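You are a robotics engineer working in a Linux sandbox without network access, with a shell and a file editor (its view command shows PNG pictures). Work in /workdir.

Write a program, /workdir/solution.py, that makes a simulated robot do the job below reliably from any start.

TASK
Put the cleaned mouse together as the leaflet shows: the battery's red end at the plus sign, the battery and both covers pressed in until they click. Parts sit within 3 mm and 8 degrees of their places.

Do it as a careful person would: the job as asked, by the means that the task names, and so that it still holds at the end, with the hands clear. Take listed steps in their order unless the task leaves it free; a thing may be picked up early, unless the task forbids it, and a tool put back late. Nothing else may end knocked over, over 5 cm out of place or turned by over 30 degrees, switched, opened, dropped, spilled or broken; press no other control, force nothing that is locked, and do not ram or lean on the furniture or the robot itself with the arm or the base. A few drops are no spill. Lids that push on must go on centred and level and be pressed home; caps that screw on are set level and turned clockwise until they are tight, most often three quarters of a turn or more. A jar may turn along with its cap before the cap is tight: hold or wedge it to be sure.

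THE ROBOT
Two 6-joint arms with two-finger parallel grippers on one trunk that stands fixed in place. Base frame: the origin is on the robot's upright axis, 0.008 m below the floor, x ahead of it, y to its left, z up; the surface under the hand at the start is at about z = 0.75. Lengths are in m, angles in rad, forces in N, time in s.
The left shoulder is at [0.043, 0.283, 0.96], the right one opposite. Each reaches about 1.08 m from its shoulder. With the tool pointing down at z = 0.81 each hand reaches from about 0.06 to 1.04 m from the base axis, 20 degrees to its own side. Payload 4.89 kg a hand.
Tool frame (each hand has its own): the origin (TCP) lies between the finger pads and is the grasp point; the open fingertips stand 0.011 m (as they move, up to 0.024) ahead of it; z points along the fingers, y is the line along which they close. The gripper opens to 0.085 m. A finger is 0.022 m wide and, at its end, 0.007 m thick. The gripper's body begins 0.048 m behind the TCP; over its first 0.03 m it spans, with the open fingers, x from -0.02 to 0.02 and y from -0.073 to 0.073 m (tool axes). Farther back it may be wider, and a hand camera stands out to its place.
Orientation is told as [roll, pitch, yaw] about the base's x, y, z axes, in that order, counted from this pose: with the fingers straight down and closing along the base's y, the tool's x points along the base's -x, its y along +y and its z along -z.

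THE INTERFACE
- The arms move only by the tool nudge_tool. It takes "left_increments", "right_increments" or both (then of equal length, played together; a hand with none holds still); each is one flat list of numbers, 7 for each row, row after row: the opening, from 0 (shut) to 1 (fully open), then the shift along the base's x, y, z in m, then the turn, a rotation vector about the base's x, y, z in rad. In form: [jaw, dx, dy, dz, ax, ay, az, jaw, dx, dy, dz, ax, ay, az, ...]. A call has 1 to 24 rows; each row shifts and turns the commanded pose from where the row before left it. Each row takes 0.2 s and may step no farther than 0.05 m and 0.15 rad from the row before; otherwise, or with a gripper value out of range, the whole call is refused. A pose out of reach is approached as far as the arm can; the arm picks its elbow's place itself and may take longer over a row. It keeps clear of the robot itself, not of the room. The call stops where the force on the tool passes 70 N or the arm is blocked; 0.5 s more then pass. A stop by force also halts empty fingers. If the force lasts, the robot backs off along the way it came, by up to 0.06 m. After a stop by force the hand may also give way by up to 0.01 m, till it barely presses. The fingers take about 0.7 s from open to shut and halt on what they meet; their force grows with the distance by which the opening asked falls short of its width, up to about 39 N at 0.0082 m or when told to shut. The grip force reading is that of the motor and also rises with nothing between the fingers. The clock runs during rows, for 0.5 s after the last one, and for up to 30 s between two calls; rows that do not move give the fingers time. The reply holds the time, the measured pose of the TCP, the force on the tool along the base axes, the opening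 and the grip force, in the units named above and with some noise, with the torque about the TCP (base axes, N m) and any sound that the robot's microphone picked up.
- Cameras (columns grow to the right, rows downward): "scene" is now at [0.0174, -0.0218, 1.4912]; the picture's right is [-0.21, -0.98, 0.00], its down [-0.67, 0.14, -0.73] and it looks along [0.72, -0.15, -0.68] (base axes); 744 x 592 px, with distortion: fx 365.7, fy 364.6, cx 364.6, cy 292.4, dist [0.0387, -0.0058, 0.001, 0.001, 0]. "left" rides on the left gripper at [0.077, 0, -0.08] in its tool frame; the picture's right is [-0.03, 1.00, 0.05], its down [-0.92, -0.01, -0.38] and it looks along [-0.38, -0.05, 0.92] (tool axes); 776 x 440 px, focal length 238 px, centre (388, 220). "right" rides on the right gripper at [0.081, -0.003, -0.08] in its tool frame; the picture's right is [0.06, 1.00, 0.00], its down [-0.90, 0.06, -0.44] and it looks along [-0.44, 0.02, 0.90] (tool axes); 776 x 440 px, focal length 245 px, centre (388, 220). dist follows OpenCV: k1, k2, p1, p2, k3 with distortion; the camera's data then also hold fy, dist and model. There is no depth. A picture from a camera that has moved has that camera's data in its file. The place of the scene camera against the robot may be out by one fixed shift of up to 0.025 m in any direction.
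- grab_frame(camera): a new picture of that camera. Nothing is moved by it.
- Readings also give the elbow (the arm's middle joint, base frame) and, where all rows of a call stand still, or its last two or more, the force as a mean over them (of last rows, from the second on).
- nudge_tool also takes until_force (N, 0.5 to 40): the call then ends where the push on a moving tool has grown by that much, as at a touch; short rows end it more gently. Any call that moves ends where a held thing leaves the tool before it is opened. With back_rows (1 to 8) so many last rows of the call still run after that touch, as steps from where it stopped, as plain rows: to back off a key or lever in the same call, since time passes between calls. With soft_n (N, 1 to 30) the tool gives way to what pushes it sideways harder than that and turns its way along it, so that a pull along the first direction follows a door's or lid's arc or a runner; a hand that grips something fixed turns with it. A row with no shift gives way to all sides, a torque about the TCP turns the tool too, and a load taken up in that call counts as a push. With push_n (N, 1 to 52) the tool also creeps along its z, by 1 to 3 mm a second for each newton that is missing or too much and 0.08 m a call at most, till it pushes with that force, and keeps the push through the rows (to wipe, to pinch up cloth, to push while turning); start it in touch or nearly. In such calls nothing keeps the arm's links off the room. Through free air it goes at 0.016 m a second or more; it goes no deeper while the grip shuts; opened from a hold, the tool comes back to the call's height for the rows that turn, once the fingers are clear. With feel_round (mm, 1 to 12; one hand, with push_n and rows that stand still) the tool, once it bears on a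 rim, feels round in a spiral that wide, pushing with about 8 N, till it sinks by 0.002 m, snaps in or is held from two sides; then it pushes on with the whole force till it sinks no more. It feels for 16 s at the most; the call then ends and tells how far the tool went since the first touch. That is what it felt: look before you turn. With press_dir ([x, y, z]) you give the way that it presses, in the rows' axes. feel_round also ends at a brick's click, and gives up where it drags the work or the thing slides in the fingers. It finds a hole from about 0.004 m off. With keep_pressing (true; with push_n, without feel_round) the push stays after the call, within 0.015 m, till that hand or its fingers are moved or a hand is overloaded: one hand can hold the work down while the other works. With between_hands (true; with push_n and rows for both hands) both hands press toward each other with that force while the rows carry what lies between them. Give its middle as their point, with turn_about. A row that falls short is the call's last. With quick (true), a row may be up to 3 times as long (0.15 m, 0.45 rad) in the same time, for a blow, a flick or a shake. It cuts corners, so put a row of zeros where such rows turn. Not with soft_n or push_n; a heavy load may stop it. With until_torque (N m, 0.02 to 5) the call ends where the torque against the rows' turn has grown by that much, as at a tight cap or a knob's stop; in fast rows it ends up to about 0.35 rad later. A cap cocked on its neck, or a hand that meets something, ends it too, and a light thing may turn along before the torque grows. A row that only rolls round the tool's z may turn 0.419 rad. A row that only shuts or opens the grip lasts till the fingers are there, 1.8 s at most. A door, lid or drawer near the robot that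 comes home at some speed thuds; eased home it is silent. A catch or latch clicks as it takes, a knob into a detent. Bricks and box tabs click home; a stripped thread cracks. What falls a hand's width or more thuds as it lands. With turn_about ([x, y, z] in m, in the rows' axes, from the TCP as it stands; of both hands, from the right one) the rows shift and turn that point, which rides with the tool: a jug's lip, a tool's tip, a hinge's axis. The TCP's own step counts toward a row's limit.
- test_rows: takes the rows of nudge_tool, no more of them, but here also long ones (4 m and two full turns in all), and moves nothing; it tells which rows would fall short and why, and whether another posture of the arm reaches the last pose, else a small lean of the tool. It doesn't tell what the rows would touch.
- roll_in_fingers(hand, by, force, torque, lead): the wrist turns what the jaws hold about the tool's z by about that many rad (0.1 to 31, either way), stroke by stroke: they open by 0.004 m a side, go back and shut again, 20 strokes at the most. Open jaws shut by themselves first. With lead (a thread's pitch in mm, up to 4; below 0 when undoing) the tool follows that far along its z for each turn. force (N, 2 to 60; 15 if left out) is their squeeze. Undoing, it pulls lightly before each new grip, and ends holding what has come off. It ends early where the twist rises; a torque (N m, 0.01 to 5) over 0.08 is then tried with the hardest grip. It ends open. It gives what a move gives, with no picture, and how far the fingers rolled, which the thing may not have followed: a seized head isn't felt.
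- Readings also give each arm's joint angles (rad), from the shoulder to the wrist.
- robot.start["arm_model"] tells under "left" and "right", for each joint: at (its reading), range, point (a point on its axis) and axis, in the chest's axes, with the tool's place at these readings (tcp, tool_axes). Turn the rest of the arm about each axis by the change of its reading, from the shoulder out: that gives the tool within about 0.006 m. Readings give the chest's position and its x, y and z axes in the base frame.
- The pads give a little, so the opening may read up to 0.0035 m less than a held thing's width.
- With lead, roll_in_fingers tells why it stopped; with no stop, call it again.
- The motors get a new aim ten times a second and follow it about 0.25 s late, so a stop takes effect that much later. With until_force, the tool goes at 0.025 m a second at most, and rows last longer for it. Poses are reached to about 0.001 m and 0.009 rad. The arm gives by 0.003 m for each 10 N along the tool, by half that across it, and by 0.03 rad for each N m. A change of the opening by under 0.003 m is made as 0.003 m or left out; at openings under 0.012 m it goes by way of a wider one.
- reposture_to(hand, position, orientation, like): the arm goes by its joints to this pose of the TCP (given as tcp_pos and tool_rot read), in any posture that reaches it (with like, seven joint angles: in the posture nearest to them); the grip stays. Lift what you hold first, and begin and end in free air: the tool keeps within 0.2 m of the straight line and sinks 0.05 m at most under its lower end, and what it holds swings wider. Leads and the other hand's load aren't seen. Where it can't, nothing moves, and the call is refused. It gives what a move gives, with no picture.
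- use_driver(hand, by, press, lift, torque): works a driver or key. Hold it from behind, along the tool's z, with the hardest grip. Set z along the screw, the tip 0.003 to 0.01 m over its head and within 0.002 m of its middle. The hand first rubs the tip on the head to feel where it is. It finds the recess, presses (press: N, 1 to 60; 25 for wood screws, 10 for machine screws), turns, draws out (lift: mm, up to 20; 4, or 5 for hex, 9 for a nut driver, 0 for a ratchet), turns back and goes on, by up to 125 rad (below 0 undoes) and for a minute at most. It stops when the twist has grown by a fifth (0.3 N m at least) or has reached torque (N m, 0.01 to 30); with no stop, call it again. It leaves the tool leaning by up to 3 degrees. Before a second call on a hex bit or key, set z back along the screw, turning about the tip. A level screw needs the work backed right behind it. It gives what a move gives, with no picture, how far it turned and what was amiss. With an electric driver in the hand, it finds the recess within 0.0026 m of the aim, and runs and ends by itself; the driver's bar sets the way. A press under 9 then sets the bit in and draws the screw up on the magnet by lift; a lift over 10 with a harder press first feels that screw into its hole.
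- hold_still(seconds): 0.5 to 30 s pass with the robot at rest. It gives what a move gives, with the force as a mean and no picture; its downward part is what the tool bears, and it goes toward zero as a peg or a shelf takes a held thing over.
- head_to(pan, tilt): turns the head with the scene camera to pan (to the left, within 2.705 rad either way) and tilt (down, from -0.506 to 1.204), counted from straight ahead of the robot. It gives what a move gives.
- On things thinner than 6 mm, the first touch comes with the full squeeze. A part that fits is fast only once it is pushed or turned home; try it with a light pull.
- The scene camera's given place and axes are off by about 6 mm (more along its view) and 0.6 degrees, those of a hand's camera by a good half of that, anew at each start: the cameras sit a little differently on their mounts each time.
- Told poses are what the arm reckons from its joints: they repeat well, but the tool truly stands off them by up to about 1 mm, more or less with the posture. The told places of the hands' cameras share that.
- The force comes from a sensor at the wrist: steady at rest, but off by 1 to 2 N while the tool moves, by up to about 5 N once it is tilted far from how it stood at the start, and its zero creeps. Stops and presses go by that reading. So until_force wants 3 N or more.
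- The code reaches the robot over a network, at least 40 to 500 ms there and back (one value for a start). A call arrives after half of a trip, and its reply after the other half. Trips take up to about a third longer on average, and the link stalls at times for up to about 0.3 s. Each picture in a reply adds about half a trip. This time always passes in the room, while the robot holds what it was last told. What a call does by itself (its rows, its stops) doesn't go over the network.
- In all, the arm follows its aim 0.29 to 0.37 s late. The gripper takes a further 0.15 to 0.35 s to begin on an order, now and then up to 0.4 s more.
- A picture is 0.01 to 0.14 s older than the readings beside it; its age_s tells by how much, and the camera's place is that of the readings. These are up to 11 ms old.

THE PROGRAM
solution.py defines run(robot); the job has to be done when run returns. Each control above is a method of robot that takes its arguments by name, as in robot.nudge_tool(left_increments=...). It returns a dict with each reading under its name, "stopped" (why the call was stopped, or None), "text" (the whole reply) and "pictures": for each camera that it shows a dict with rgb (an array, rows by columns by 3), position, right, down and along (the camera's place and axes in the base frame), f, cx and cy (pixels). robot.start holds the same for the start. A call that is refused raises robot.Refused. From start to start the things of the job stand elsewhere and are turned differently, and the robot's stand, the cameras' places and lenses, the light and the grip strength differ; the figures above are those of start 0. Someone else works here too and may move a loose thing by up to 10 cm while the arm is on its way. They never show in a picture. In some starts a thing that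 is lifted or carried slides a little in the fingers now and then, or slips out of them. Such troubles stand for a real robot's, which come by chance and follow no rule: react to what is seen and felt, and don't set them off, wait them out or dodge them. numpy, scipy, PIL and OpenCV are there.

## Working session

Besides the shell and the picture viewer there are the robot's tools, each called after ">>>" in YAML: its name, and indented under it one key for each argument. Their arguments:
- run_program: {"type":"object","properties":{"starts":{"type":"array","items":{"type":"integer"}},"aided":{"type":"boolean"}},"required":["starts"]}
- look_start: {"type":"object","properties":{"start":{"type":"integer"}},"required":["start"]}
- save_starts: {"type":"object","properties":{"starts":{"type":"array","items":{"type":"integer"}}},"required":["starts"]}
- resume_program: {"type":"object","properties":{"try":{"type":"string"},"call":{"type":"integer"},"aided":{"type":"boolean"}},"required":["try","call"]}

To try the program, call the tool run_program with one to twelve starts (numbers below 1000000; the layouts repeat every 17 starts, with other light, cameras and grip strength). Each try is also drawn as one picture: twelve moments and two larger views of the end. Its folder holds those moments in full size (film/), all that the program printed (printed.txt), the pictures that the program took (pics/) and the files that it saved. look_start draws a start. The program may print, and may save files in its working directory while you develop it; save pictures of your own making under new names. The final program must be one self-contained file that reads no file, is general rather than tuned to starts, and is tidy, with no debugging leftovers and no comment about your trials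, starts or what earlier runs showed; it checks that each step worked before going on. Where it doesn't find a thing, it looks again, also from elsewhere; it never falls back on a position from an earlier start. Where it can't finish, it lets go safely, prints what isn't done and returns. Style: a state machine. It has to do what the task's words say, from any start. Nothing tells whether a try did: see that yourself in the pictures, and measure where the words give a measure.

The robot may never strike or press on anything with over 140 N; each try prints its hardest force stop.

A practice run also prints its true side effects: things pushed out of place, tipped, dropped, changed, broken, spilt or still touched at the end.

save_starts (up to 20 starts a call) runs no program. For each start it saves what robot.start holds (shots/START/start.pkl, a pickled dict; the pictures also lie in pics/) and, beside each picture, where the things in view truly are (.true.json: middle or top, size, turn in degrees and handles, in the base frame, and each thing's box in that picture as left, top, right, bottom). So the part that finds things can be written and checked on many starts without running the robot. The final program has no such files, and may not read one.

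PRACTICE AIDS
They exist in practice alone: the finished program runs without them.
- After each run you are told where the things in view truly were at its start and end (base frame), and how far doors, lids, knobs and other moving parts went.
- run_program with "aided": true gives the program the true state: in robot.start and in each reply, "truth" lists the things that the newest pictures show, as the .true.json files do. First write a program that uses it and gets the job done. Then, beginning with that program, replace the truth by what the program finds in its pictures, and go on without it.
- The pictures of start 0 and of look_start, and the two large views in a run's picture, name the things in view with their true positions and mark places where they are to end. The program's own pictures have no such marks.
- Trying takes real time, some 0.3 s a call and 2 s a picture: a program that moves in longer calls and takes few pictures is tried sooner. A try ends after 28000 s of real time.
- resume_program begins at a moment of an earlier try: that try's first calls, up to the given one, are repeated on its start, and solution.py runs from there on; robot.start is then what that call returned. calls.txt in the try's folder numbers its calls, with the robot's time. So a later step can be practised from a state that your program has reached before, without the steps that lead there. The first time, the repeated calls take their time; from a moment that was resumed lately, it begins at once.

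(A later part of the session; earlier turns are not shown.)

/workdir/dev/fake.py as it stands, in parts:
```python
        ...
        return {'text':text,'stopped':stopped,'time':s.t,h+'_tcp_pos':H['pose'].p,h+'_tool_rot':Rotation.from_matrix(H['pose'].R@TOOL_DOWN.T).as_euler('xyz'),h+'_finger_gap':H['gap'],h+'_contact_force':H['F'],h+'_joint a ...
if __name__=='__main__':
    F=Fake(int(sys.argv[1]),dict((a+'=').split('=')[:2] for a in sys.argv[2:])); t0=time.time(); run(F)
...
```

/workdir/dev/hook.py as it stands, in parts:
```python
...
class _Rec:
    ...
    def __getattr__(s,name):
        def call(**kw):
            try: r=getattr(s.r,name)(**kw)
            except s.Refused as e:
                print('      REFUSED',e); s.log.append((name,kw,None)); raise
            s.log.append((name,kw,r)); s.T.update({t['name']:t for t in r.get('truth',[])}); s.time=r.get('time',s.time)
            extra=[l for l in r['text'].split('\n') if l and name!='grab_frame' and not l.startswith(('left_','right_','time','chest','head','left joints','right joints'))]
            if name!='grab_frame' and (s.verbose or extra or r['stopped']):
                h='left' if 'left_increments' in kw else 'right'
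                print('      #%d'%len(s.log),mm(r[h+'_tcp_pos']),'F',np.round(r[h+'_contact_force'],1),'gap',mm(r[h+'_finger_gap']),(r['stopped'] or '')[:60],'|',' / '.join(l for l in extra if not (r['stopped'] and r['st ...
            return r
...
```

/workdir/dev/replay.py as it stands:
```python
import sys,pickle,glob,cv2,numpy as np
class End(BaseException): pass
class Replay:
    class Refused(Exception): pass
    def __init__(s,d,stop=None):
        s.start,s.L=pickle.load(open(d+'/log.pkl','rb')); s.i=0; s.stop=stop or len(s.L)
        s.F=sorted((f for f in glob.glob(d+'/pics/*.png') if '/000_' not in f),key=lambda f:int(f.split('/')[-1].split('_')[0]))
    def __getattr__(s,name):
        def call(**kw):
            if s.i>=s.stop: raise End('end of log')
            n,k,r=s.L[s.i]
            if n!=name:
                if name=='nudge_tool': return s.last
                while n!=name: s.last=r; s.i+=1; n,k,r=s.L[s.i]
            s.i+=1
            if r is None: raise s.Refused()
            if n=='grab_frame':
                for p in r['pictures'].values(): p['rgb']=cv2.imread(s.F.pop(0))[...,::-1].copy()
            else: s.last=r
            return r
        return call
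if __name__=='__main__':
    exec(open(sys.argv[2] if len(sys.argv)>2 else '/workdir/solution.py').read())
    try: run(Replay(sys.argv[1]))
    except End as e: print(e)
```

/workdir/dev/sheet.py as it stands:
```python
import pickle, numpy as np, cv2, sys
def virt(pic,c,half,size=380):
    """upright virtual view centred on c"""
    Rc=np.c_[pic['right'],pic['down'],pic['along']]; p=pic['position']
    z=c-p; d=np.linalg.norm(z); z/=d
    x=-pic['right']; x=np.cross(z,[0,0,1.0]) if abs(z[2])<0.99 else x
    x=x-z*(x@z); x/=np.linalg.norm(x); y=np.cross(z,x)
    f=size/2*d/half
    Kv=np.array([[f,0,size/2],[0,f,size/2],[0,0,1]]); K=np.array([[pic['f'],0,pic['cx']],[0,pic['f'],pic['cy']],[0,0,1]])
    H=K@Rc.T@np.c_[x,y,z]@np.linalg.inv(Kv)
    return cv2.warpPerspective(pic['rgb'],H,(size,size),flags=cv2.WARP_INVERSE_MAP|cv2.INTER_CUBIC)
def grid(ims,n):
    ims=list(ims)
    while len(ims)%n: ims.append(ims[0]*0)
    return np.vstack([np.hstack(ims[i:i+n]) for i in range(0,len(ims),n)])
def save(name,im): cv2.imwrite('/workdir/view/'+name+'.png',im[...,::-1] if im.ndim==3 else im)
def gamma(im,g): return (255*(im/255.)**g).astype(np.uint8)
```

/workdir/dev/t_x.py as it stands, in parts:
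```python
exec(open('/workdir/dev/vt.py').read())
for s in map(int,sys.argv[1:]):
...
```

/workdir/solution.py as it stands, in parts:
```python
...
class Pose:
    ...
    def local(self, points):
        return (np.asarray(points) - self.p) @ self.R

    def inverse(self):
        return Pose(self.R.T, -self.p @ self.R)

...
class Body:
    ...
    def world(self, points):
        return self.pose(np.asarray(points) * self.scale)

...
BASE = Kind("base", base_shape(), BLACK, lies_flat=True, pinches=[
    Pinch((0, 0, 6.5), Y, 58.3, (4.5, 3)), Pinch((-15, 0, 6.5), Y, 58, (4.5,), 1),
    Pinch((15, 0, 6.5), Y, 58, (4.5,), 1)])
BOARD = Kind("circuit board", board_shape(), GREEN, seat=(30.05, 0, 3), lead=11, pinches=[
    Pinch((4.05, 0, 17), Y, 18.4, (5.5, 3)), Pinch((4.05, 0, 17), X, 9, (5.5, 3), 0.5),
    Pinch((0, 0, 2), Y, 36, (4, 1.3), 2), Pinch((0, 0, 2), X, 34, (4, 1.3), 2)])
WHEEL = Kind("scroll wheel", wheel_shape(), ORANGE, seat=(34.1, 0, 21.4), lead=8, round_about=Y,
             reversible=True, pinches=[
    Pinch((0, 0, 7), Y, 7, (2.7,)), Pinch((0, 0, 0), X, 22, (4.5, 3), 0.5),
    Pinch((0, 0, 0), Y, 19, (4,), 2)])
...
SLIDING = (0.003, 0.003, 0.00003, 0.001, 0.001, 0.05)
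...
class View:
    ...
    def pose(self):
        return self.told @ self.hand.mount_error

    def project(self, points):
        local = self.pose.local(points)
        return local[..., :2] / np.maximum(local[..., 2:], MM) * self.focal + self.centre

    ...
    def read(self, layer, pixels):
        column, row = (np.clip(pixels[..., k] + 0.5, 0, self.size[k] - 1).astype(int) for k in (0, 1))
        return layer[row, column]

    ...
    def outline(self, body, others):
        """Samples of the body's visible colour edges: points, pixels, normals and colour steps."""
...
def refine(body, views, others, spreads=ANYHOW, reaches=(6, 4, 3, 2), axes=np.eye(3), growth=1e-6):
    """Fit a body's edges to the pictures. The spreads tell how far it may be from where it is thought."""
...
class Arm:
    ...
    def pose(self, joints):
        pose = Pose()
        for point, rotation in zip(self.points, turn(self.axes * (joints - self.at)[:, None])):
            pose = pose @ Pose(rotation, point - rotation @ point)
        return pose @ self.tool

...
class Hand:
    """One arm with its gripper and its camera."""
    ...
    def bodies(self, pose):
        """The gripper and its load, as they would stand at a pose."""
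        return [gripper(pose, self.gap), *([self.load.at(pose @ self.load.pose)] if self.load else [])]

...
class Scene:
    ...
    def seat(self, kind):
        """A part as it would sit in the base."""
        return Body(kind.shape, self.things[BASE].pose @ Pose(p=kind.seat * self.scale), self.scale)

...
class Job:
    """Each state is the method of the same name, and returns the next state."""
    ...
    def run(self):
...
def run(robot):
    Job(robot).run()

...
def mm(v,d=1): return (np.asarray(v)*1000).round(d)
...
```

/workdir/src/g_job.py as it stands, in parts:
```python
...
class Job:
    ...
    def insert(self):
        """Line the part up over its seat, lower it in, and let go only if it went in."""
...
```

```bash
cd /workdir && cat > dev/pics.py <<'EOF'
import sys,pickle,glob,cv2,numpy as np
sys.path.insert(0,'/workdir/dev')
from sheet import grid,save
def load(d):
    start,L=pickle.load(open(d+'/log.pkl','rb'))
    F=sorted((f for f in glob.glob(d+'/pics/*.png') if '/000_' not in f),key=lambda f:int(f.split('/')[-1].split('_')[0]))
    P={}
    for i,(n,k,r) in enumerate(L):
        if n=='grab_frame': P[i+1]=(F.pop(0),r)
    return start,L,P
def after(P,i): 
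    j=min(k for k in P if k>=i); return j,cv2.imread(P[j][0])[...,::-1].copy(),P[j][1]
if __name__=='__main__':
    # pics.py RUN name x0,y0,x1,y1,zoom,cols calls...
    _,L,P=load(sys.argv[1]); x0,y0,x1,y1,z,c=map(float,sys.argv[3].split(',')); ims=[]
    for a in sys.argv[4:]:
        j,im,r=after(P,int(a)); im=cv2.resize(im[int(y0):int(y1),int(x0):int(x1)],None,fx=z,fy=z,interpolation=cv2.INTER_CUBIC); cv2.putText(im,str(j),(5,18),0,0.6,(255,255,0),2); ims.append(im)
    save(sys.argv[2],grid(ims,int(c)))
EOF
python3 dev/pics.py runs/012_start1 a 238,180,538,440,1.8,3 458 461 466 470 && python3 - <<'EOF'
import sys; sys.path.insert(0,'/workdir/dev')
from pics import *
np.set_printoptions(suppress=True)
_,L,P=load('/workdir/runs/012_start1')
for i in range(455,480):
    n,k,r=L[i-1]
    t=[t for t in r.get('truth',[]) if t['name']=='palm cover']
    if n!='grab_frame': print(i,r['time'],np.round(r['left_tcp_pos'],4),r['left_finger_gap'],r['left_gripper_force'],round(k['left_increments'][0]*85,1),len(k['left_increments'])//7)
    elif t: print(i,'   ',t[0]['centre'],t[0]['size'],t[0]['tilt'])
EOF
```

```text
455 817.5 [ 0.7131 -0.0772  0.7845] 0.0783 0.0 77.9 6
456     [0.731, -0.083, 0.748] [0.064, 0.059, 0.028] 0
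457 820.9 [ 0.7135 -0.0769  0.7543] 0.0783 0.0 77.9 13
458     [0.731, -0.083, 0.748] [0.064, 0.059, 0.028] 0
459 823.6 [ 0.7134 -0.0768  0.7549] 0.0562 18.3 51.9 2
460 825.4 [ 0.7132 -0.0767  0.7801] 0.0562 18.6 51.9 5
461     [0.731, -0.083, 0.774] [0.064, 0.059, 0.028] 0
462 830.7 [0.8454 0.0779 0.8059] 0.0562 18.6 51.9 22
463     [0.829, 0.068, 0.8] [0.064, 0.059, 0.028] 1
464 832.6 [0.8464 0.1446 0.8066] 0.0562 18.2 51.9 5
465     [0.83, 0.135, 0.8] [0.064, 0.059, 0.028] 0
466 834.7 [0.7877 0.1763 0.8067] 0.0562 18.5 51.9 6
467     [0.772, 0.167, 0.8] [0.064, 0.059, 0.028] 0
468     [0.772, 0.167, 0.801] [0.064, 0.059, 0.028] 0
469 839.9 [0.873  0.1597 0.7899] 0.0585 30.7 51.9 7
470     [0.857, 0.15, 0.783] [0.064, 0.059, 0.028] 5
471     [0.857, 0.15, 0.783] [0.064, 0.059, 0.028] 5
472 841.5 [0.8724 0.1594 0.7752] 0.0585 30.8 51.9 2
473 842.7 [0.8724 0.1593 0.7752] 0.0585 30.6 51.9 2
474 843.8 [0.8725 0.159  0.7752] 0.0585 31.1 51.9 2
475 845.4 [0.874  0.1589 0.7753] 0.0585 31.3 51.9 16
476 847.1 [0.8732 0.1587 0.8   ] 0.0585 30.9 51.9 5
477     [0.854, 0.147, 0.795] [0.064, 0.059, 0.028] 19
478     [0.854, 0.147, 0.794] [0.064, 0.059, 0.028] 19
479 849.6 [0.8451 0.0771 0.8088] 0.0585 30.7 51.9 6
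```

View /workdir/view/a.png

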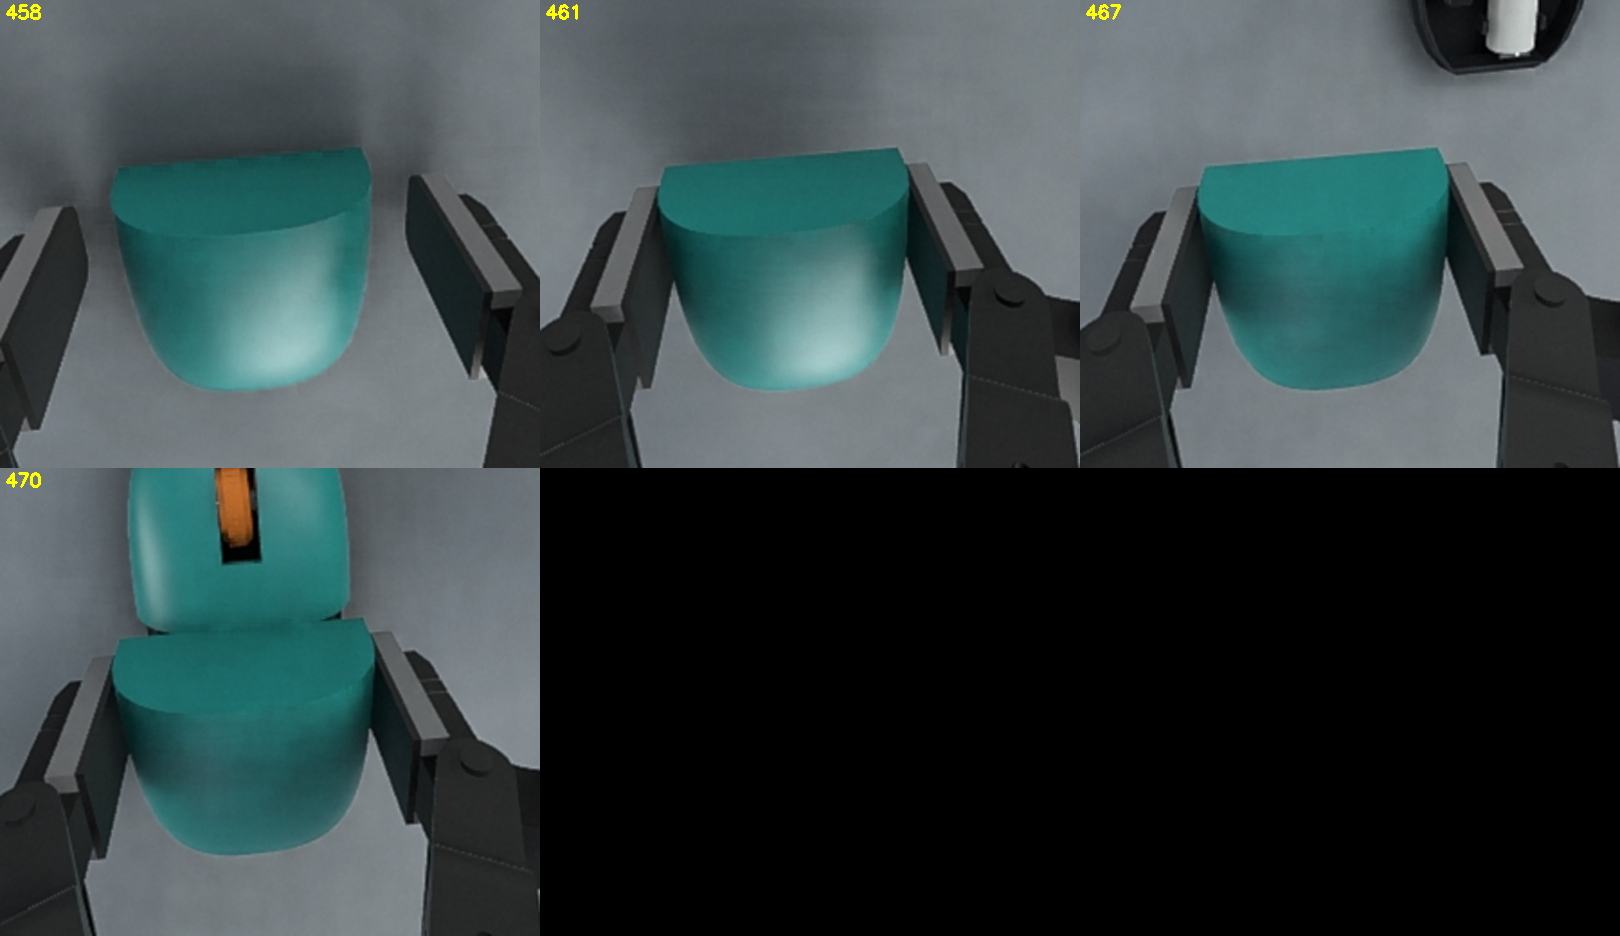

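```bash
cd /workdir && for n in 3 5 6 1 2 4 7; do echo "=== $n"; tac runs/012_start$n/printed.txt | awk '{print} /PICK palm cover/{getline; print; exit}' | tac | grep -v "^      #.*|  *$" | grep -v -E "^(CHOOSE|LOCATE|CARRY|FINISH|The| *$)|find (base|palm|parts)" | cut -c1-140; done
```

```text
=== 3
    plan palm cover right cost 0.6 SEAT w 61.5 open 81.5 tilt 1/0 tip [-8.6  0.   1.4] goal [743. 115. 748.] 0.0s
PICK palm cover right #313 t=612
    load sup 0.72 d [ -1.4   0.2  -0.2   0.6 -91.6  -1.4] gap 60.0 err [-0.4 -0.1 -2.6] yaw 0 (true tilt 0)
    load sup 0.74 d [-0.3 -0.   0.5 -0.4 -1.   0.4] gap 60.0 err [ 0.9  0.1 -1.7] yaw 0 (true tilt 18)
    plan palm cover right cost 1.5 SEAT w 60.0 open 60.0 tilt 14/5 tip [-10.2  -0.2   2.8] goal [743. 115. 748.] 0.0s
INSERT palm cover right #328 t=638
    load sup 0.86 d [ 0.3 -0.  -1.5  0.2  0.3  0.6] gap 61.6 err [ 0.7  0.  -1.4] yaw 0 (true tilt 2)
    height 0.8
PRESS palm cover right #335 t=649
      #342 [715.6  93.2 800.2] F [-4.9 -4.3 25.8] gap 0.0  | heard: snap
    height -0.8
CHECK palm cover right #344 t=665
    inspect palm cover sup 0.91 [-0.2 -0.  -0.1] ang 0.3 seat err [-0.1 -0.6 -0.6] yaw -0 (true tilt 0)
=== 5
    plan palm cover right cost 0.8 SEAT w 53.4 open 73.4 tilt 1/0 tip [-7.4  0.   1.2] goal [675. -18. 749.] 0.1s
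PICK palm cover right #269 t=514
    load sup 0.57 d [-0.2 -0.2  0.5 -0.9 -1.5  0.5] gap 51.5 err [ 1.   0.2 -0.6] yaw 0 (true tilt 0)
    load sup 0.60 d [-0.1 -0.1  0.1 -1.  -1.7  1.4] gap 51.5 err [-0.2 -1.4 -1.2] yaw -0 (true tilt 1)
    plan palm cover right cost 1.2 SEAT w 51.5 open 51.5 tilt 0/0 tip [-7.6  0.2  1.9] goal [675. -18. 749.] 0.0s
INSERT palm cover right #284 t=542
    load sup 0.79 d [ 0.3  0.6 -0.7  0.1 -3.1  2.1] gap 53.5 err [ 0.6 -0.8 -0.6] yaw -0 (true tilt 1)
    height 0.6
PRESS palm cover right #292 t=554
      #298 [664.    9.9 797.7] F [-3.  -2.7 21.5] gap 0.0  | heard: snap
    height -0.7
CHECK palm cover right #300 t=568
    inspect palm cover sup 0.90 [-0.1  0.1 -0.1] ang 0.2 seat err [ 0.1 -0.5 -0.3] yaw 0 (true tilt 0)
=== 6
    plan palm cover right cost 3.7 SEAT w 57.2 open 77.2 tilt 7/8 tip [-7.8  0.   3. ] goal [833.  74. 746.] 0.0s
PICK palm cover right #299 t=578
    load sup 0.86 d [ -1.    0.2   0.8   0.4 -74.4  -0. ] gap 56.0 err [-0.1  1.  -2.8] yaw 0 (true tilt 0)
    load sup 0.80 d [ 0.1  0.1  0.1  0.5  1.9 -0.7] gap 56.0 err [ 0.5  1.  -2.1] yaw -0 (true tilt 21)
    plan palm cover right cost 1.5 SEAT w 56.0 open 56.0 tilt 29/3 tip [-9.  -0.3  4.4] goal [833.  74. 746.] 0.0s
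INSERT palm cover right #314 t=603
    load sup 0.79 d [ 0.4 -0.1 -0.9  0.3  1.1 -0.1] gap 57.6 err [-0.6  0.8 -2.1] yaw -1 (true tilt 4)
    height 2.0
PRESS palm cover right #320 t=611
      #326 [811.1  50.7 796. ] F [-2.  -0.7 18.6] gap 0.0  | heard: snap
    height -1.4
CHECK palm cover right #328 t=625
    inspect palm cover sup 0.96 [ 0.1  0.  -0.3] ang 1.3 seat err [-0.4  1.  -1. ] yaw -1 (true tilt 0)
=== 1
    plan palm cover left cost 0.8 SEAT w 57.9 open 77.9 tilt 0/0 tip [-8.1  0.   1.3] goal [876. 161. 745.] 0.0s
PICK palm cover left #622 t=1044
    load sup 0.94 d [ -1.6   0.2   2.3  -0.4 -37.6  -0.4] gap 56.2 err [ 0.6 -0.1 -1.7] yaw 0 (true tilt 0)
    load sup 0.85 d [ 0.  -0.   0.9  0.1 11.8  0.6] gap 56.2 err [-0.8 -1.1 -2.4] yaw -0 (true tilt 2)
    plan palm cover left cost 0.4 SEAT w 56.2 open 56.2 tilt 0/2 tip [-6.7  0.2  4.6] goal [876. 161. 745.] 0.0s
INSERT palm cover left #637 t=1069
    load sup 0.99 d [ 3.4 -0.  -5.5 -0.1 79.5 -0.6] gap 58.5 err [0.3 0.1 0. ] yaw -0 (true tilt 4)
    MOVED base
    load sup 0.99 d [ 1.8 -0.  -0.9 -0.1 75.8  0.5] gap 58.5 err [1.1 0.2 1. ] yaw -0 (true tilt 6)
    plan palm cover left cost 2.8 SEAT w 58.5 open 58.5 tilt 0/7 tip [-11.8   0.1   0.4] goal [888. 168. 745.] 0.0s
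INSERT palm cover left #647 t=1080
    load sup 0.98 d [-0.  -0.  -0.  -0.1  0.7  0.2] gap 58.5 err [0.9 0.5 0.2] yaw -0 (true tilt 1)
    height 2.2
PRESS palm cover left #653 t=1088
      #660 [859.9 150.2 795. ] F [-5.2  2.1 25.7] gap 0.0  | heard: snap
    height -0.9
CHECK palm cover left #662 t=1102
    inspect palm cover sup 0.89 [-0.5  0.1 -0.6] ang 0.8 seat err [0.4 0.6 0.6] yaw 1 (true tilt 0)
=== 2
    plan palm cover right cost 3.4 SEAT w 58.0 open 78.0 tilt 11/8 tip [-8.3  0.   3. ] goal [ 862. -247.  756.] 0.1s
PICK palm cover right #407 t=749
    load sup 0.79 d [ 0.3 -0.2  0.   0.8 -3.6  2.3] gap 58.3 err [-0.2 -0.5  0.4] yaw -1 (true tilt 17)
    load sup 0.91 d [ 0.1 -0.  -0.2 -0.4  3.7 -3.1] gap 58.3 err [-0.1  0.7  0.5] yaw 0 (true tilt 6)
    plan palm cover right cost 1.7 SEAT w 58.3 open 58.3 tilt 0/7 tip [-8.8 -0.2  2.3] goal [ 862. -246.  756.] 0.0s
INSERT palm cover right #425 t=791
    load sup 0.87 d [ 0.1 -0.  -0.1  0.3  3.3  2.2] gap 58.3 err [-0.1 -0.1  0.5] yaw -1 (true tilt 1)
    height 1.0
PRESS palm cover right #431 t=800
      #437 [ 894.6 -240.1  806.8] F [-2.9 -0.6 18.9] gap 0.0  | heard: snap
    height -1.2
CHECK palm cover right #439 t=815
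    inspect palm cover sup 0.86 [-0.2 -0.  -0.1] ang 0.4 seat err [-0.8 -0.7  1. ] yaw -0 (true tilt 0)
=== 4
    plan palm cover right cost 0.7 SEAT w 61.2 open 81.2 tilt 0/1 tip [-8.5  0.   1.4] goal [ 803. -154.  745.] 0.0s
PICK palm cover right #370 t=642
    load sup 0.86 d [ -1.6  -0.5   2.1   1.  -17.8  -3.3] gap 59.5 err [ 0.8  1.3 -3.5] yaw -0 (true tilt 0)
    load sup 0.96 d [-0.  -0.  -0.   0.9 -0.9 -0.3] gap 59.5 err [ 0.6 -0.2 -4.1] yaw -0 (true tilt 1)
    plan palm cover right cost 0.3 SEAT w 59.5 open 59.5 tilt 0/2 tip [-7.  -0.5  4.2] goal [ 804. -153.  745.] 0.0s
INSERT palm cover right #385 t=669
    load sup 0.97 d [ 2.1  0.2 -3.6  1.  51.   1.5] gap 61.5 err [-1.3  0.9 -1.8] yaw -1 (true tilt 2)
    MOVED base
    load sup 0.97 d [ 0.1  0.  -0.3  1.   0.7 -0.6] gap 61.5 err [-0.4  0.6 -2. ] yaw 0 (true tilt 2)
    plan palm cover right cost 1.4 SEAT w 61.5 open 61.5 tilt 2/1 tip [-9.1 -0.3  1.2] goal [ 780. -148.  744.] 0.0s
INSERT palm cover right #401 t=687
    load sup 0.97 d [ 1.6  0.  -0.8  0.6 82.7  3.4] gap 61.5 err [-1.5  0.8 -1.2] yaw -0 (true tilt 4)
    height 1.1
PRESS palm cover right #409 t=698
      #416 [ 814.1 -157.2  796.5] F [-5.3 -2.  26.2] gap 0.0  | heard: snap
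    height -0.9
CHECK palm cover right #418 t=713
    inspect palm cover sup 0.94 [-0.3  0.  -0.4] ang 0.4 seat err [-1.1  1.4 -1.1] yaw -0 (true tilt 0)
=== 7
    plan palm cover right cost 0.8 SEAT w 62.2 open 82.2 tilt 2/1 tip [-8.7  0.   1.4] goal [748. -74. 752.] 0.1s
PICK palm cover right #461 t=733
    load sup 0.81 d [ -2.2   0.1   1.6   2.2 -29.1  -5.6] gap 60.3 err [ 0.5  1.2 -0.7] yaw -0 (true tilt 0)
    load sup 0.85 d [-0.2  0.   1.2  0.4 15.  -1. ] gap 60.3 err [ 1.8 -2.3 -1.5] yaw 0 (true tilt 3)
    plan palm cover right cost 0.5 SEAT w 60.3 open 60.3 tilt 1/1 tip [-5.8  0.1  4.6] goal [748. -74. 752.] 0.0s
INSERT palm cover right #476 t=760
    load sup 0.94 d [ 2.8  0.3 -4.9  1.8 72.3  4.2] gap 62.5 err [ 0.5 -0.7  1.1] yaw -0 (true tilt 4)
    MOVED base
    load sup 0.96 d [ 0.1  0.  -0.3  2.2  0.8  0.7] gap 62.9 err [0.3 0.1 1.3] yaw 0 (true tilt 3)
    plan palm cover right cost 2.2 SEAT w 62.9 open 62.9 tilt 0/3 tip [-8.7  0.5  0.6] goal [732. -63. 752.] 0.0s
INSERT palm cover right #486 t=770
    load sup 0.96 d [ 0.1  0.1 -0.1  1.1  1.8  2. ] gap 62.9 err [ 1.2 -0.1  1.9] yaw -0 (true tilt 1)
    height 1.3
PRESS palm cover right #492 t=779
      #498 [762.3 -83.4 803.7] F [-4.1 -1.5 20.2] gap 0.0  | heard: snap
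    height -1.4
CHECK palm cover right #500 t=792
    inspect palm cover sup 0.95 [-0.2  0.  -0.4] ang 0.8 seat err [ 0.  -0.1  1.6] yaw -0 (true tilt 0)
```

```bash
cd /workdir && for n in 1 2 3 7; do echo "=== $n"; grep -B6 -A7 "^RECOVER" runs/012_start$n/printed.txt | grep -v -E "^(CHOOSE|LOCATE|CARRY|FINISH|The| *$)" | cut -c1-210; done; echo;  awk '/RECOVER button cover/{f=1} f' runs/012_start1/printed.txt | sed -n 8,45p | cut -c1-140
```

```text
=== 1
    plan scroll wheel left cost 0.3 SEAT w 7.0 open 27.0 tilt 3/0 tip [0.  0.  4.3] goal [906. 180. 755.] 0.2s
PICK scroll wheel left #82 t=152
    load sup 0.86 d [-0.   0.3 -0.  -0.1  0.   0.7] gap 6.1 err [-0.1  0.3 -0.3] yaw 0 (true tilt 1)
      #90 [673.7 359.  820.9] F [-0.5 -0.2  0.1] gap 0.0 stopped in row 4 (left hand): the held thing left the tool;  | 
RECOVER scroll wheel left #90 t=164
    load GONE
    plan scroll wheel left cost 0.3 SEAT w 7.0 open 27.0 tilt 3/0 tip [0.  0.  4.3] goal [906. 180. 755.] 0.2s
    find scroll wheel [637. 410. 743.] tilt 55 n 3 sup 0.88 err [0.2 0.3 0.4] yaw 89 (true tilt 126) 1.0s
    find scroll wheel [637. 411. 743.] tilt 56 n 3 sup 0.89 err [0.1 0.5 0.2] yaw -20 (true tilt 126) 1.0s
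    find parts rest [759. 391. 742.] tilt 0 n 2 sup 0.95 err [-0.4 -0.  -0. ] yaw 0 (true tilt 180) 0.6s
--
    plan button cover right cost 5.2 REST w 57.8 open 77.8 tilt 0/0 tip [15.1  0.   1.3] goal [740.  15. 734.] 0.2s
PICK button cover right #261 t=450
    load sup 0.55 d [-0.1  0.2  0.9  0.2 -3.4  1.8] gap 55.5 err [ 0.3 -0.2 -1.8] yaw -0 (true tilt 0)
    plan button cover right cost 5.1 REST w 55.5 open 55.5 tilt 0/0 tip [15.1  0.2  2.3] goal [740.  14. 734.] 0.0s
      #269 [736.8  27.  799.9] F [ 0.8  0.2 -1.3] gap 51.7 stopped in row 7 (right hand): the held thing left the tool; | 
RECOVER button cover right #269 t=466
    load GONE
    plan button cover left cost 1.0 SEAT w 57.8 open 77.8 tilt 0/1 tip [15.1  0.   1.3] goal [878. 163. 744.] 0.0s
    find button cover none 0.8s
    find button cover none 0.8s
    find button cover [737. -79. 742.] tilt 161 n 3 sup 0.17 err [-60.9 -12.7  -6.5] yaw -79 (true tilt 0) 2.0s
=== 2
    plan circuit board right cost 6.5 SEAT w 9.1 open 29.1 tilt 29/30 tip [ 4.1 -2.8 12.3] goal [ 829. -249.  749.] 0.1s
PICK circuit board right #53 t=131
    load sup 0.69 d [-0.2 -0.3  0.3 -1.4  1.1 -3.6] gap 9.4 err [0.7 0.5 0.7] yaw -0 (true tilt 0)
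      #61 [881.8 -69.3 835.9] F [ 0.1  0.  -0.3] gap 2.9 stopped in row 9 (right hand): the held thing left the tool; | 
RECOVER circuit board right #61 t=149
    load GONE
    plan circuit board right cost 4.0 SEAT w 9.1 open 29.1 tilt 11/15 tip [ 4.1 -5.3 12.8] goal [ 829. -249.  749.] 0.0s
    find circuit board [915. -30. 757.] tilt 1 n 3 sup 0.83 err [ 0.  -0.1  0.7] yaw -0 (true tilt 0) 1.7s
    find circuit board [915. -30. 757.] tilt 1 n 3 sup 0.85 err [ 0.  -0.2  0.5] yaw -0 (true tilt 0) 1.7s
    find parts rest [831. 112. 754.] tilt 0 n 3 sup 0.90 err [-0.1  0.7  1.1] yaw 0 (true tilt 0) 0.6s
=== 3
    plan scroll wheel left cost 7.9 SEAT w 23.5 open 43.5 tilt 9/52 tip [ 0.  -3.8 -2.9] goal [768. 139. 760.] 0.7s
PICK scroll wheel left #89 t=178
    load sup 0.65 d [ 0.1  0.2  0.6 -0.1  1.7  0.2] gap 23.7 err [-0.2 -0.1  0.1] yaw 14 (true tilt 60)
      #97 [799.8 136.6 816.3] F [0.5 0.  0.1] gap 17.3 stopped in row 9 (left hand): the held thing left the tool;  | 
RECOVER scroll wheel left #97 t=198
    load GONE
    plan scroll wheel right cost 7.2 SEAT w 7.5 open 13.5 tilt 51/7 tip [4.3 0.  5.1] goal [768. 139. 760.] 10.3s
    find scroll wheel [876.  65. 747.] tilt 54 n 3 sup 0.79 err [ 2.6  2.8 -0.2] yaw 40 (true tilt 126) 1.1s
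    find scroll wheel [874.  64. 746.] tilt 54 n 3 sup 0.85 err [ 0.6  2.5 -0.5] yaw 81 (true tilt 126) 0.8s
CALIBRATE scroll wheel right #113 t=240
=== 7
    plan battery left cost 2.1 SEAT w 15.1 open 35.1 tilt 1/0 tip [ 0.   0.  -4.3] goal [772. -90. 751.] 0.4s
PICK battery left #145 t=266
    load sup 0.73 d [ 0.1  0.   0.4 -0.  -2.6 -4.1] gap 15.2 err [-0.4  0.6 -0.7] yaw 0 (true tilt 0)
      #153 [872.5   0.6 816.5] F [-0.8 -0.4 -0.2] gap 8.1 stopped in row 16 (left hand): the held thing left the tool; | 
RECOVER battery left #153 t=281
    load GONE
    plan battery left cost 0.6 SEAT w 15.1 open 35.1 tilt 9/0 tip [ 0.   0.  -4.3] goal [772. -90. 751.] 0.1s
    find battery [884.  14. 746.] tilt 1 n 3 sup 0.97 err [-0.6  0.6 -0.5] yaw 0 (true tilt 7) 0.7s
    find receiver [744.  94. 750.] tilt 2 n 2 sup 0.79 err [0.6 0.5 0.3] yaw -0 (true tilt 0) 1.0s

    find button cover [737. -79. 742.] tilt 161 n 3 sup 0.17 err [-60.9 -12.7  -6.5] yaw -79 (true tilt 0) 2.0s
    find button cover [797. -66. 747.] tilt 1 n 2 sup 0.90 err [-1.  -0.1 -0.6] yaw 1 (true tilt 0) 1.8s
SURVEY button cover left #298 t=517
CHOOSE button cover left #317 t=553
    find button cover none 2.5s
SURVEY button cover left #317 t=553
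CHOOSE button cover left #335 t=585
    find button cover [506. 338. 764.] tilt 16 n 1 sup 0.24 err [-291.7  403.5   16. ] yaw 155 (true tilt 0) 3.0s
SURVEY button cover left #335 t=585
CHOOSE button cover left #353 t=620
    find button cover none 2.2s
SURVEY button cover left #353 t=620
CHOOSE button cover left #371 t=652
    find button cover none 1.7s
SURVEY button cover left #371 t=652
CHOOSE button cover left #389 t=687
    find button cover [724. -81. 741.] tilt 164 n 4 sup 0.51 err [-73.8 -14.7  -6.6] yaw 41 (true tilt 0) 2.3s
    plan button cover none 0.8s
LOCATE button cover right #390 t=695
    find button cover [797. -67. 747.] tilt 1 n 3 sup 0.83 err [-0.8 -0.8 -1.1] yaw 0 (true tilt 0) 2.6s
    find button cover [797. -67. 747.] tilt 0 n 3 sup 0.80 err [-0.5 -0.7 -0.8] yaw 0 (true tilt 0) 3.8s
    find palm cover [731. -83. 748.] tilt 1 n 3 sup 0.83 err [-0.4 -0.1 -0.4] yaw -0 (true tilt 0) 2.5s
CHOOSE button cover right #403 t=716
    plan button cover left cost 0.9 SEAT w 57.8 open 77.8 tilt 0/1 tip [15.1  0.   1.3] goal [878. 163. 744.] 0.0s
LOCATE button cover left #404 t=728
    find button cover [797. -66. 747.] tilt 0 n 3 sup 0.88 err [-0.6 -0.4 -0.7] yaw 0 (true tilt 0) 2.5s
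    find palm cover [731. -83. 748.] tilt 1 n 3 sup 0.80 err [-0.2  0.2  0.3] yaw -0 (true tilt 0) 2.6s
CHOOSE button cover left #411 t=739
    plan button cover left cost 0.9 SEAT w 57.8 open 77.8 tilt 0/1 tip [15.1  0.   1.3] goal [878. 163. 744.] 0.0s
PICK button cover left #411 t=739
    load sup 0.92 d [-2.2  0.1  3.7 -0.4 15.4  0.2] gap 55.5 err [ 1.9  1.3 -3.1] yaw 0 (true tilt 3)
CARRY button cover left #418 t=756
    find base [878. 163. 750.] tilt 1 n 3 sup 0.75 err [-0.4  0.6 -0.7] yaw -0 (true tilt 0) 1.5s
    load sup 0.82 d [-0.  -0.   0.1  0.6 -0.5 -0. ] gap 55.5 err [-0.9  2.1 -3.8] yaw 0 (true tilt 3)
    plan button cover left cost 0.1 SEAT w 55.5 open 55.5 tilt 0/1 tip [12.7 -0.   5.4] goal [878. 163. 744.] 0.0s
INSERT button cover left #426 t=769
    load sup 0.92 d [ 3.1  0.1 -5.  -0.6 40.2 -0.3] gap 58.1 err [-0.7 -0.3  0.1] yaw -0 (true tilt 3)
      #430 [891. 170. 766.] F [-0.9  0.2  1.3] gap 58.5 stopped in row 13 (left hand): the force on the tool changed | 
```

```bash
cd /workdir && export OMP_NUM_THREADS=1 OPENBLAS_NUM_THREADS=1 && cat > dev/probe.py <<'EOF'
# exec'd by probes: RUN must be defined. gives overlay(), Replay, End, the run's solution in globals
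import sys; sys.path.insert(0,'/workdir/dev')
from replay import Replay,End
from sheet import grid,save
exec(compile(open(globals().get('SOL',RUN+'/solution.py')).read(),'sol','exec'))
def overlay(view,bodies,centre,half=40,z=6,others=()):
    c=np.round(view.project(centre)).astype(int); x0,y0=c-half
    M=np.float32([[z,0,-x0*z],[0,z,-y0*z]])
    im=cv2.warpAffine((255*np.clip(view.image/1.6,0,1)**0.7).astype(np.uint8),M,(2*half*z,2*half*z),flags=cv2.INTER_CUBIC)
    for b,col in zip(bodies,[(255,255,0),(255,0,255),(0,255,255),(0,255,0)]*3):
        for p in view.outline(b,[x for x in bodies if x is not b])[1]: cv2.circle(im,tuple(int(v) for v in (p-[x0,y0])*z),1,col,-1)
    return im
import io,contextlib
def go():
    buf=io.StringIO()
    try:
        with contextlib.redirect_stdout(buf): run(Replay(RUN))
    except End as e: pass
    if 'Traceback' in buf.getvalue(): print(buf.getvalue().rstrip()[-1500:])
def say(*a): print(*a,file=sys.stderr)
EOF
cat > /tmp/p1.py <<'EOF'
RUN='/workdir/runs/012_start0'
exec(open('/workdir/dev/probe.py').read())
ims=[]; J=[]
oi=Job.insert; ofeel=Hand.feel; ol=Hand.look
def look(h): h.last=ol(h); return h.last
Hand.look=look
def insert(j):
    J[:]=[j]; r=oi(j); J.clear(); return r
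def feel(h,*a):
    if J and J[0].kind is WHEEL:
        j=J[0]; s=j.scene; v=h.last; seat=s.seat(WHEEL); home=seat.pose@h.load.pose.inverse(); p0=h.pose
        r=ofeel(h,*a)
        fb=refine(s.things[BASE],[v],[],SLIDING,(4,3,2)); bb=refine(s.seat(BOARD),[v],[s.seat(BASE)],SLIDING,(4,3,2))
        say('settled',mm((p0.p-home.p)@seat.pose.R),'after',mm((h.pose.p-home.p)@seat.pose.R),'load',mm(h.load.pose.p),'base-fit',mm(seat.pose.local(fb.world(WHEEL.seat))),'board-fit',mm(seat.pose.local(bb.world(WHEEL.seat-BOARD.seat))),(home.R[:,1]@seat.pose.R).round())
        v.in_the_way=v.in_the_way[:1]
        ims.append(overlay(v,[h.bodies(v.tool)[1],s.things[BASE]],seat.middle,50,5))
        if len(ims)==6: raise End()
        return r
    return ofeel(h,*a)
Job.insert=insert; Hand.feel=feel
go(); save('a',grid(ims,3))
EOF
time python3 /tmp/p1.py
```

```text
settled [ 0.3 -0.2  8. ] after [ 0.2 -0.3  3.9] load [ 0.1  1.  27.9] base-fit [-0.7 -0.2 -0. ] board-fit [-0.7  0.   0. ] [ 0. -1. -0.]
settled [ 0.9 -0.2  8. ] after [ 0.5 -0.4  3.5] load [ 0.1  0.8 28.1] base-fit [-0.7 -0.  -0. ] board-fit [-0.6  0.2  0. ] [ 0. -1.  0.]
settled [-0.9 -0.   8.1] after [-1.   0.2  3.3] load [ 0.1  0.7 28.1] base-fit [-0.7 -0.1 -0. ] board-fit [-0.6  0.2  0. ] [ 0. -1.  0.]
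settled [0.2 0.1 8.3] after [-0.1  0.   3.7] load [-0.6  1.  28.4] base-fit [-0.4  0.1  0. ] board-fit [-0.7  0.3  0. ] [ 0. -1. -0.]
settled [ 1.2 -0.3  8.2] after [ 0.6 -0.4  3.6] load [-0.6  1.1 28.2] base-fit [-0.2 -0.  -0. ] board-fit [-0.5  0.1  0. ] [ 0. -1.  0.]
settled [-1.7  0.   8.1] after [-1.4  0.1  3.5] load [-0.6  1.  28.3] base-fit [-0.6 -0.2 -0. ] board-fit [-0.4 -0.1  0. ] [ 0. -1.  0.]

real	0m43.155s
user	0m42.810s
sys	0m0.246s
```

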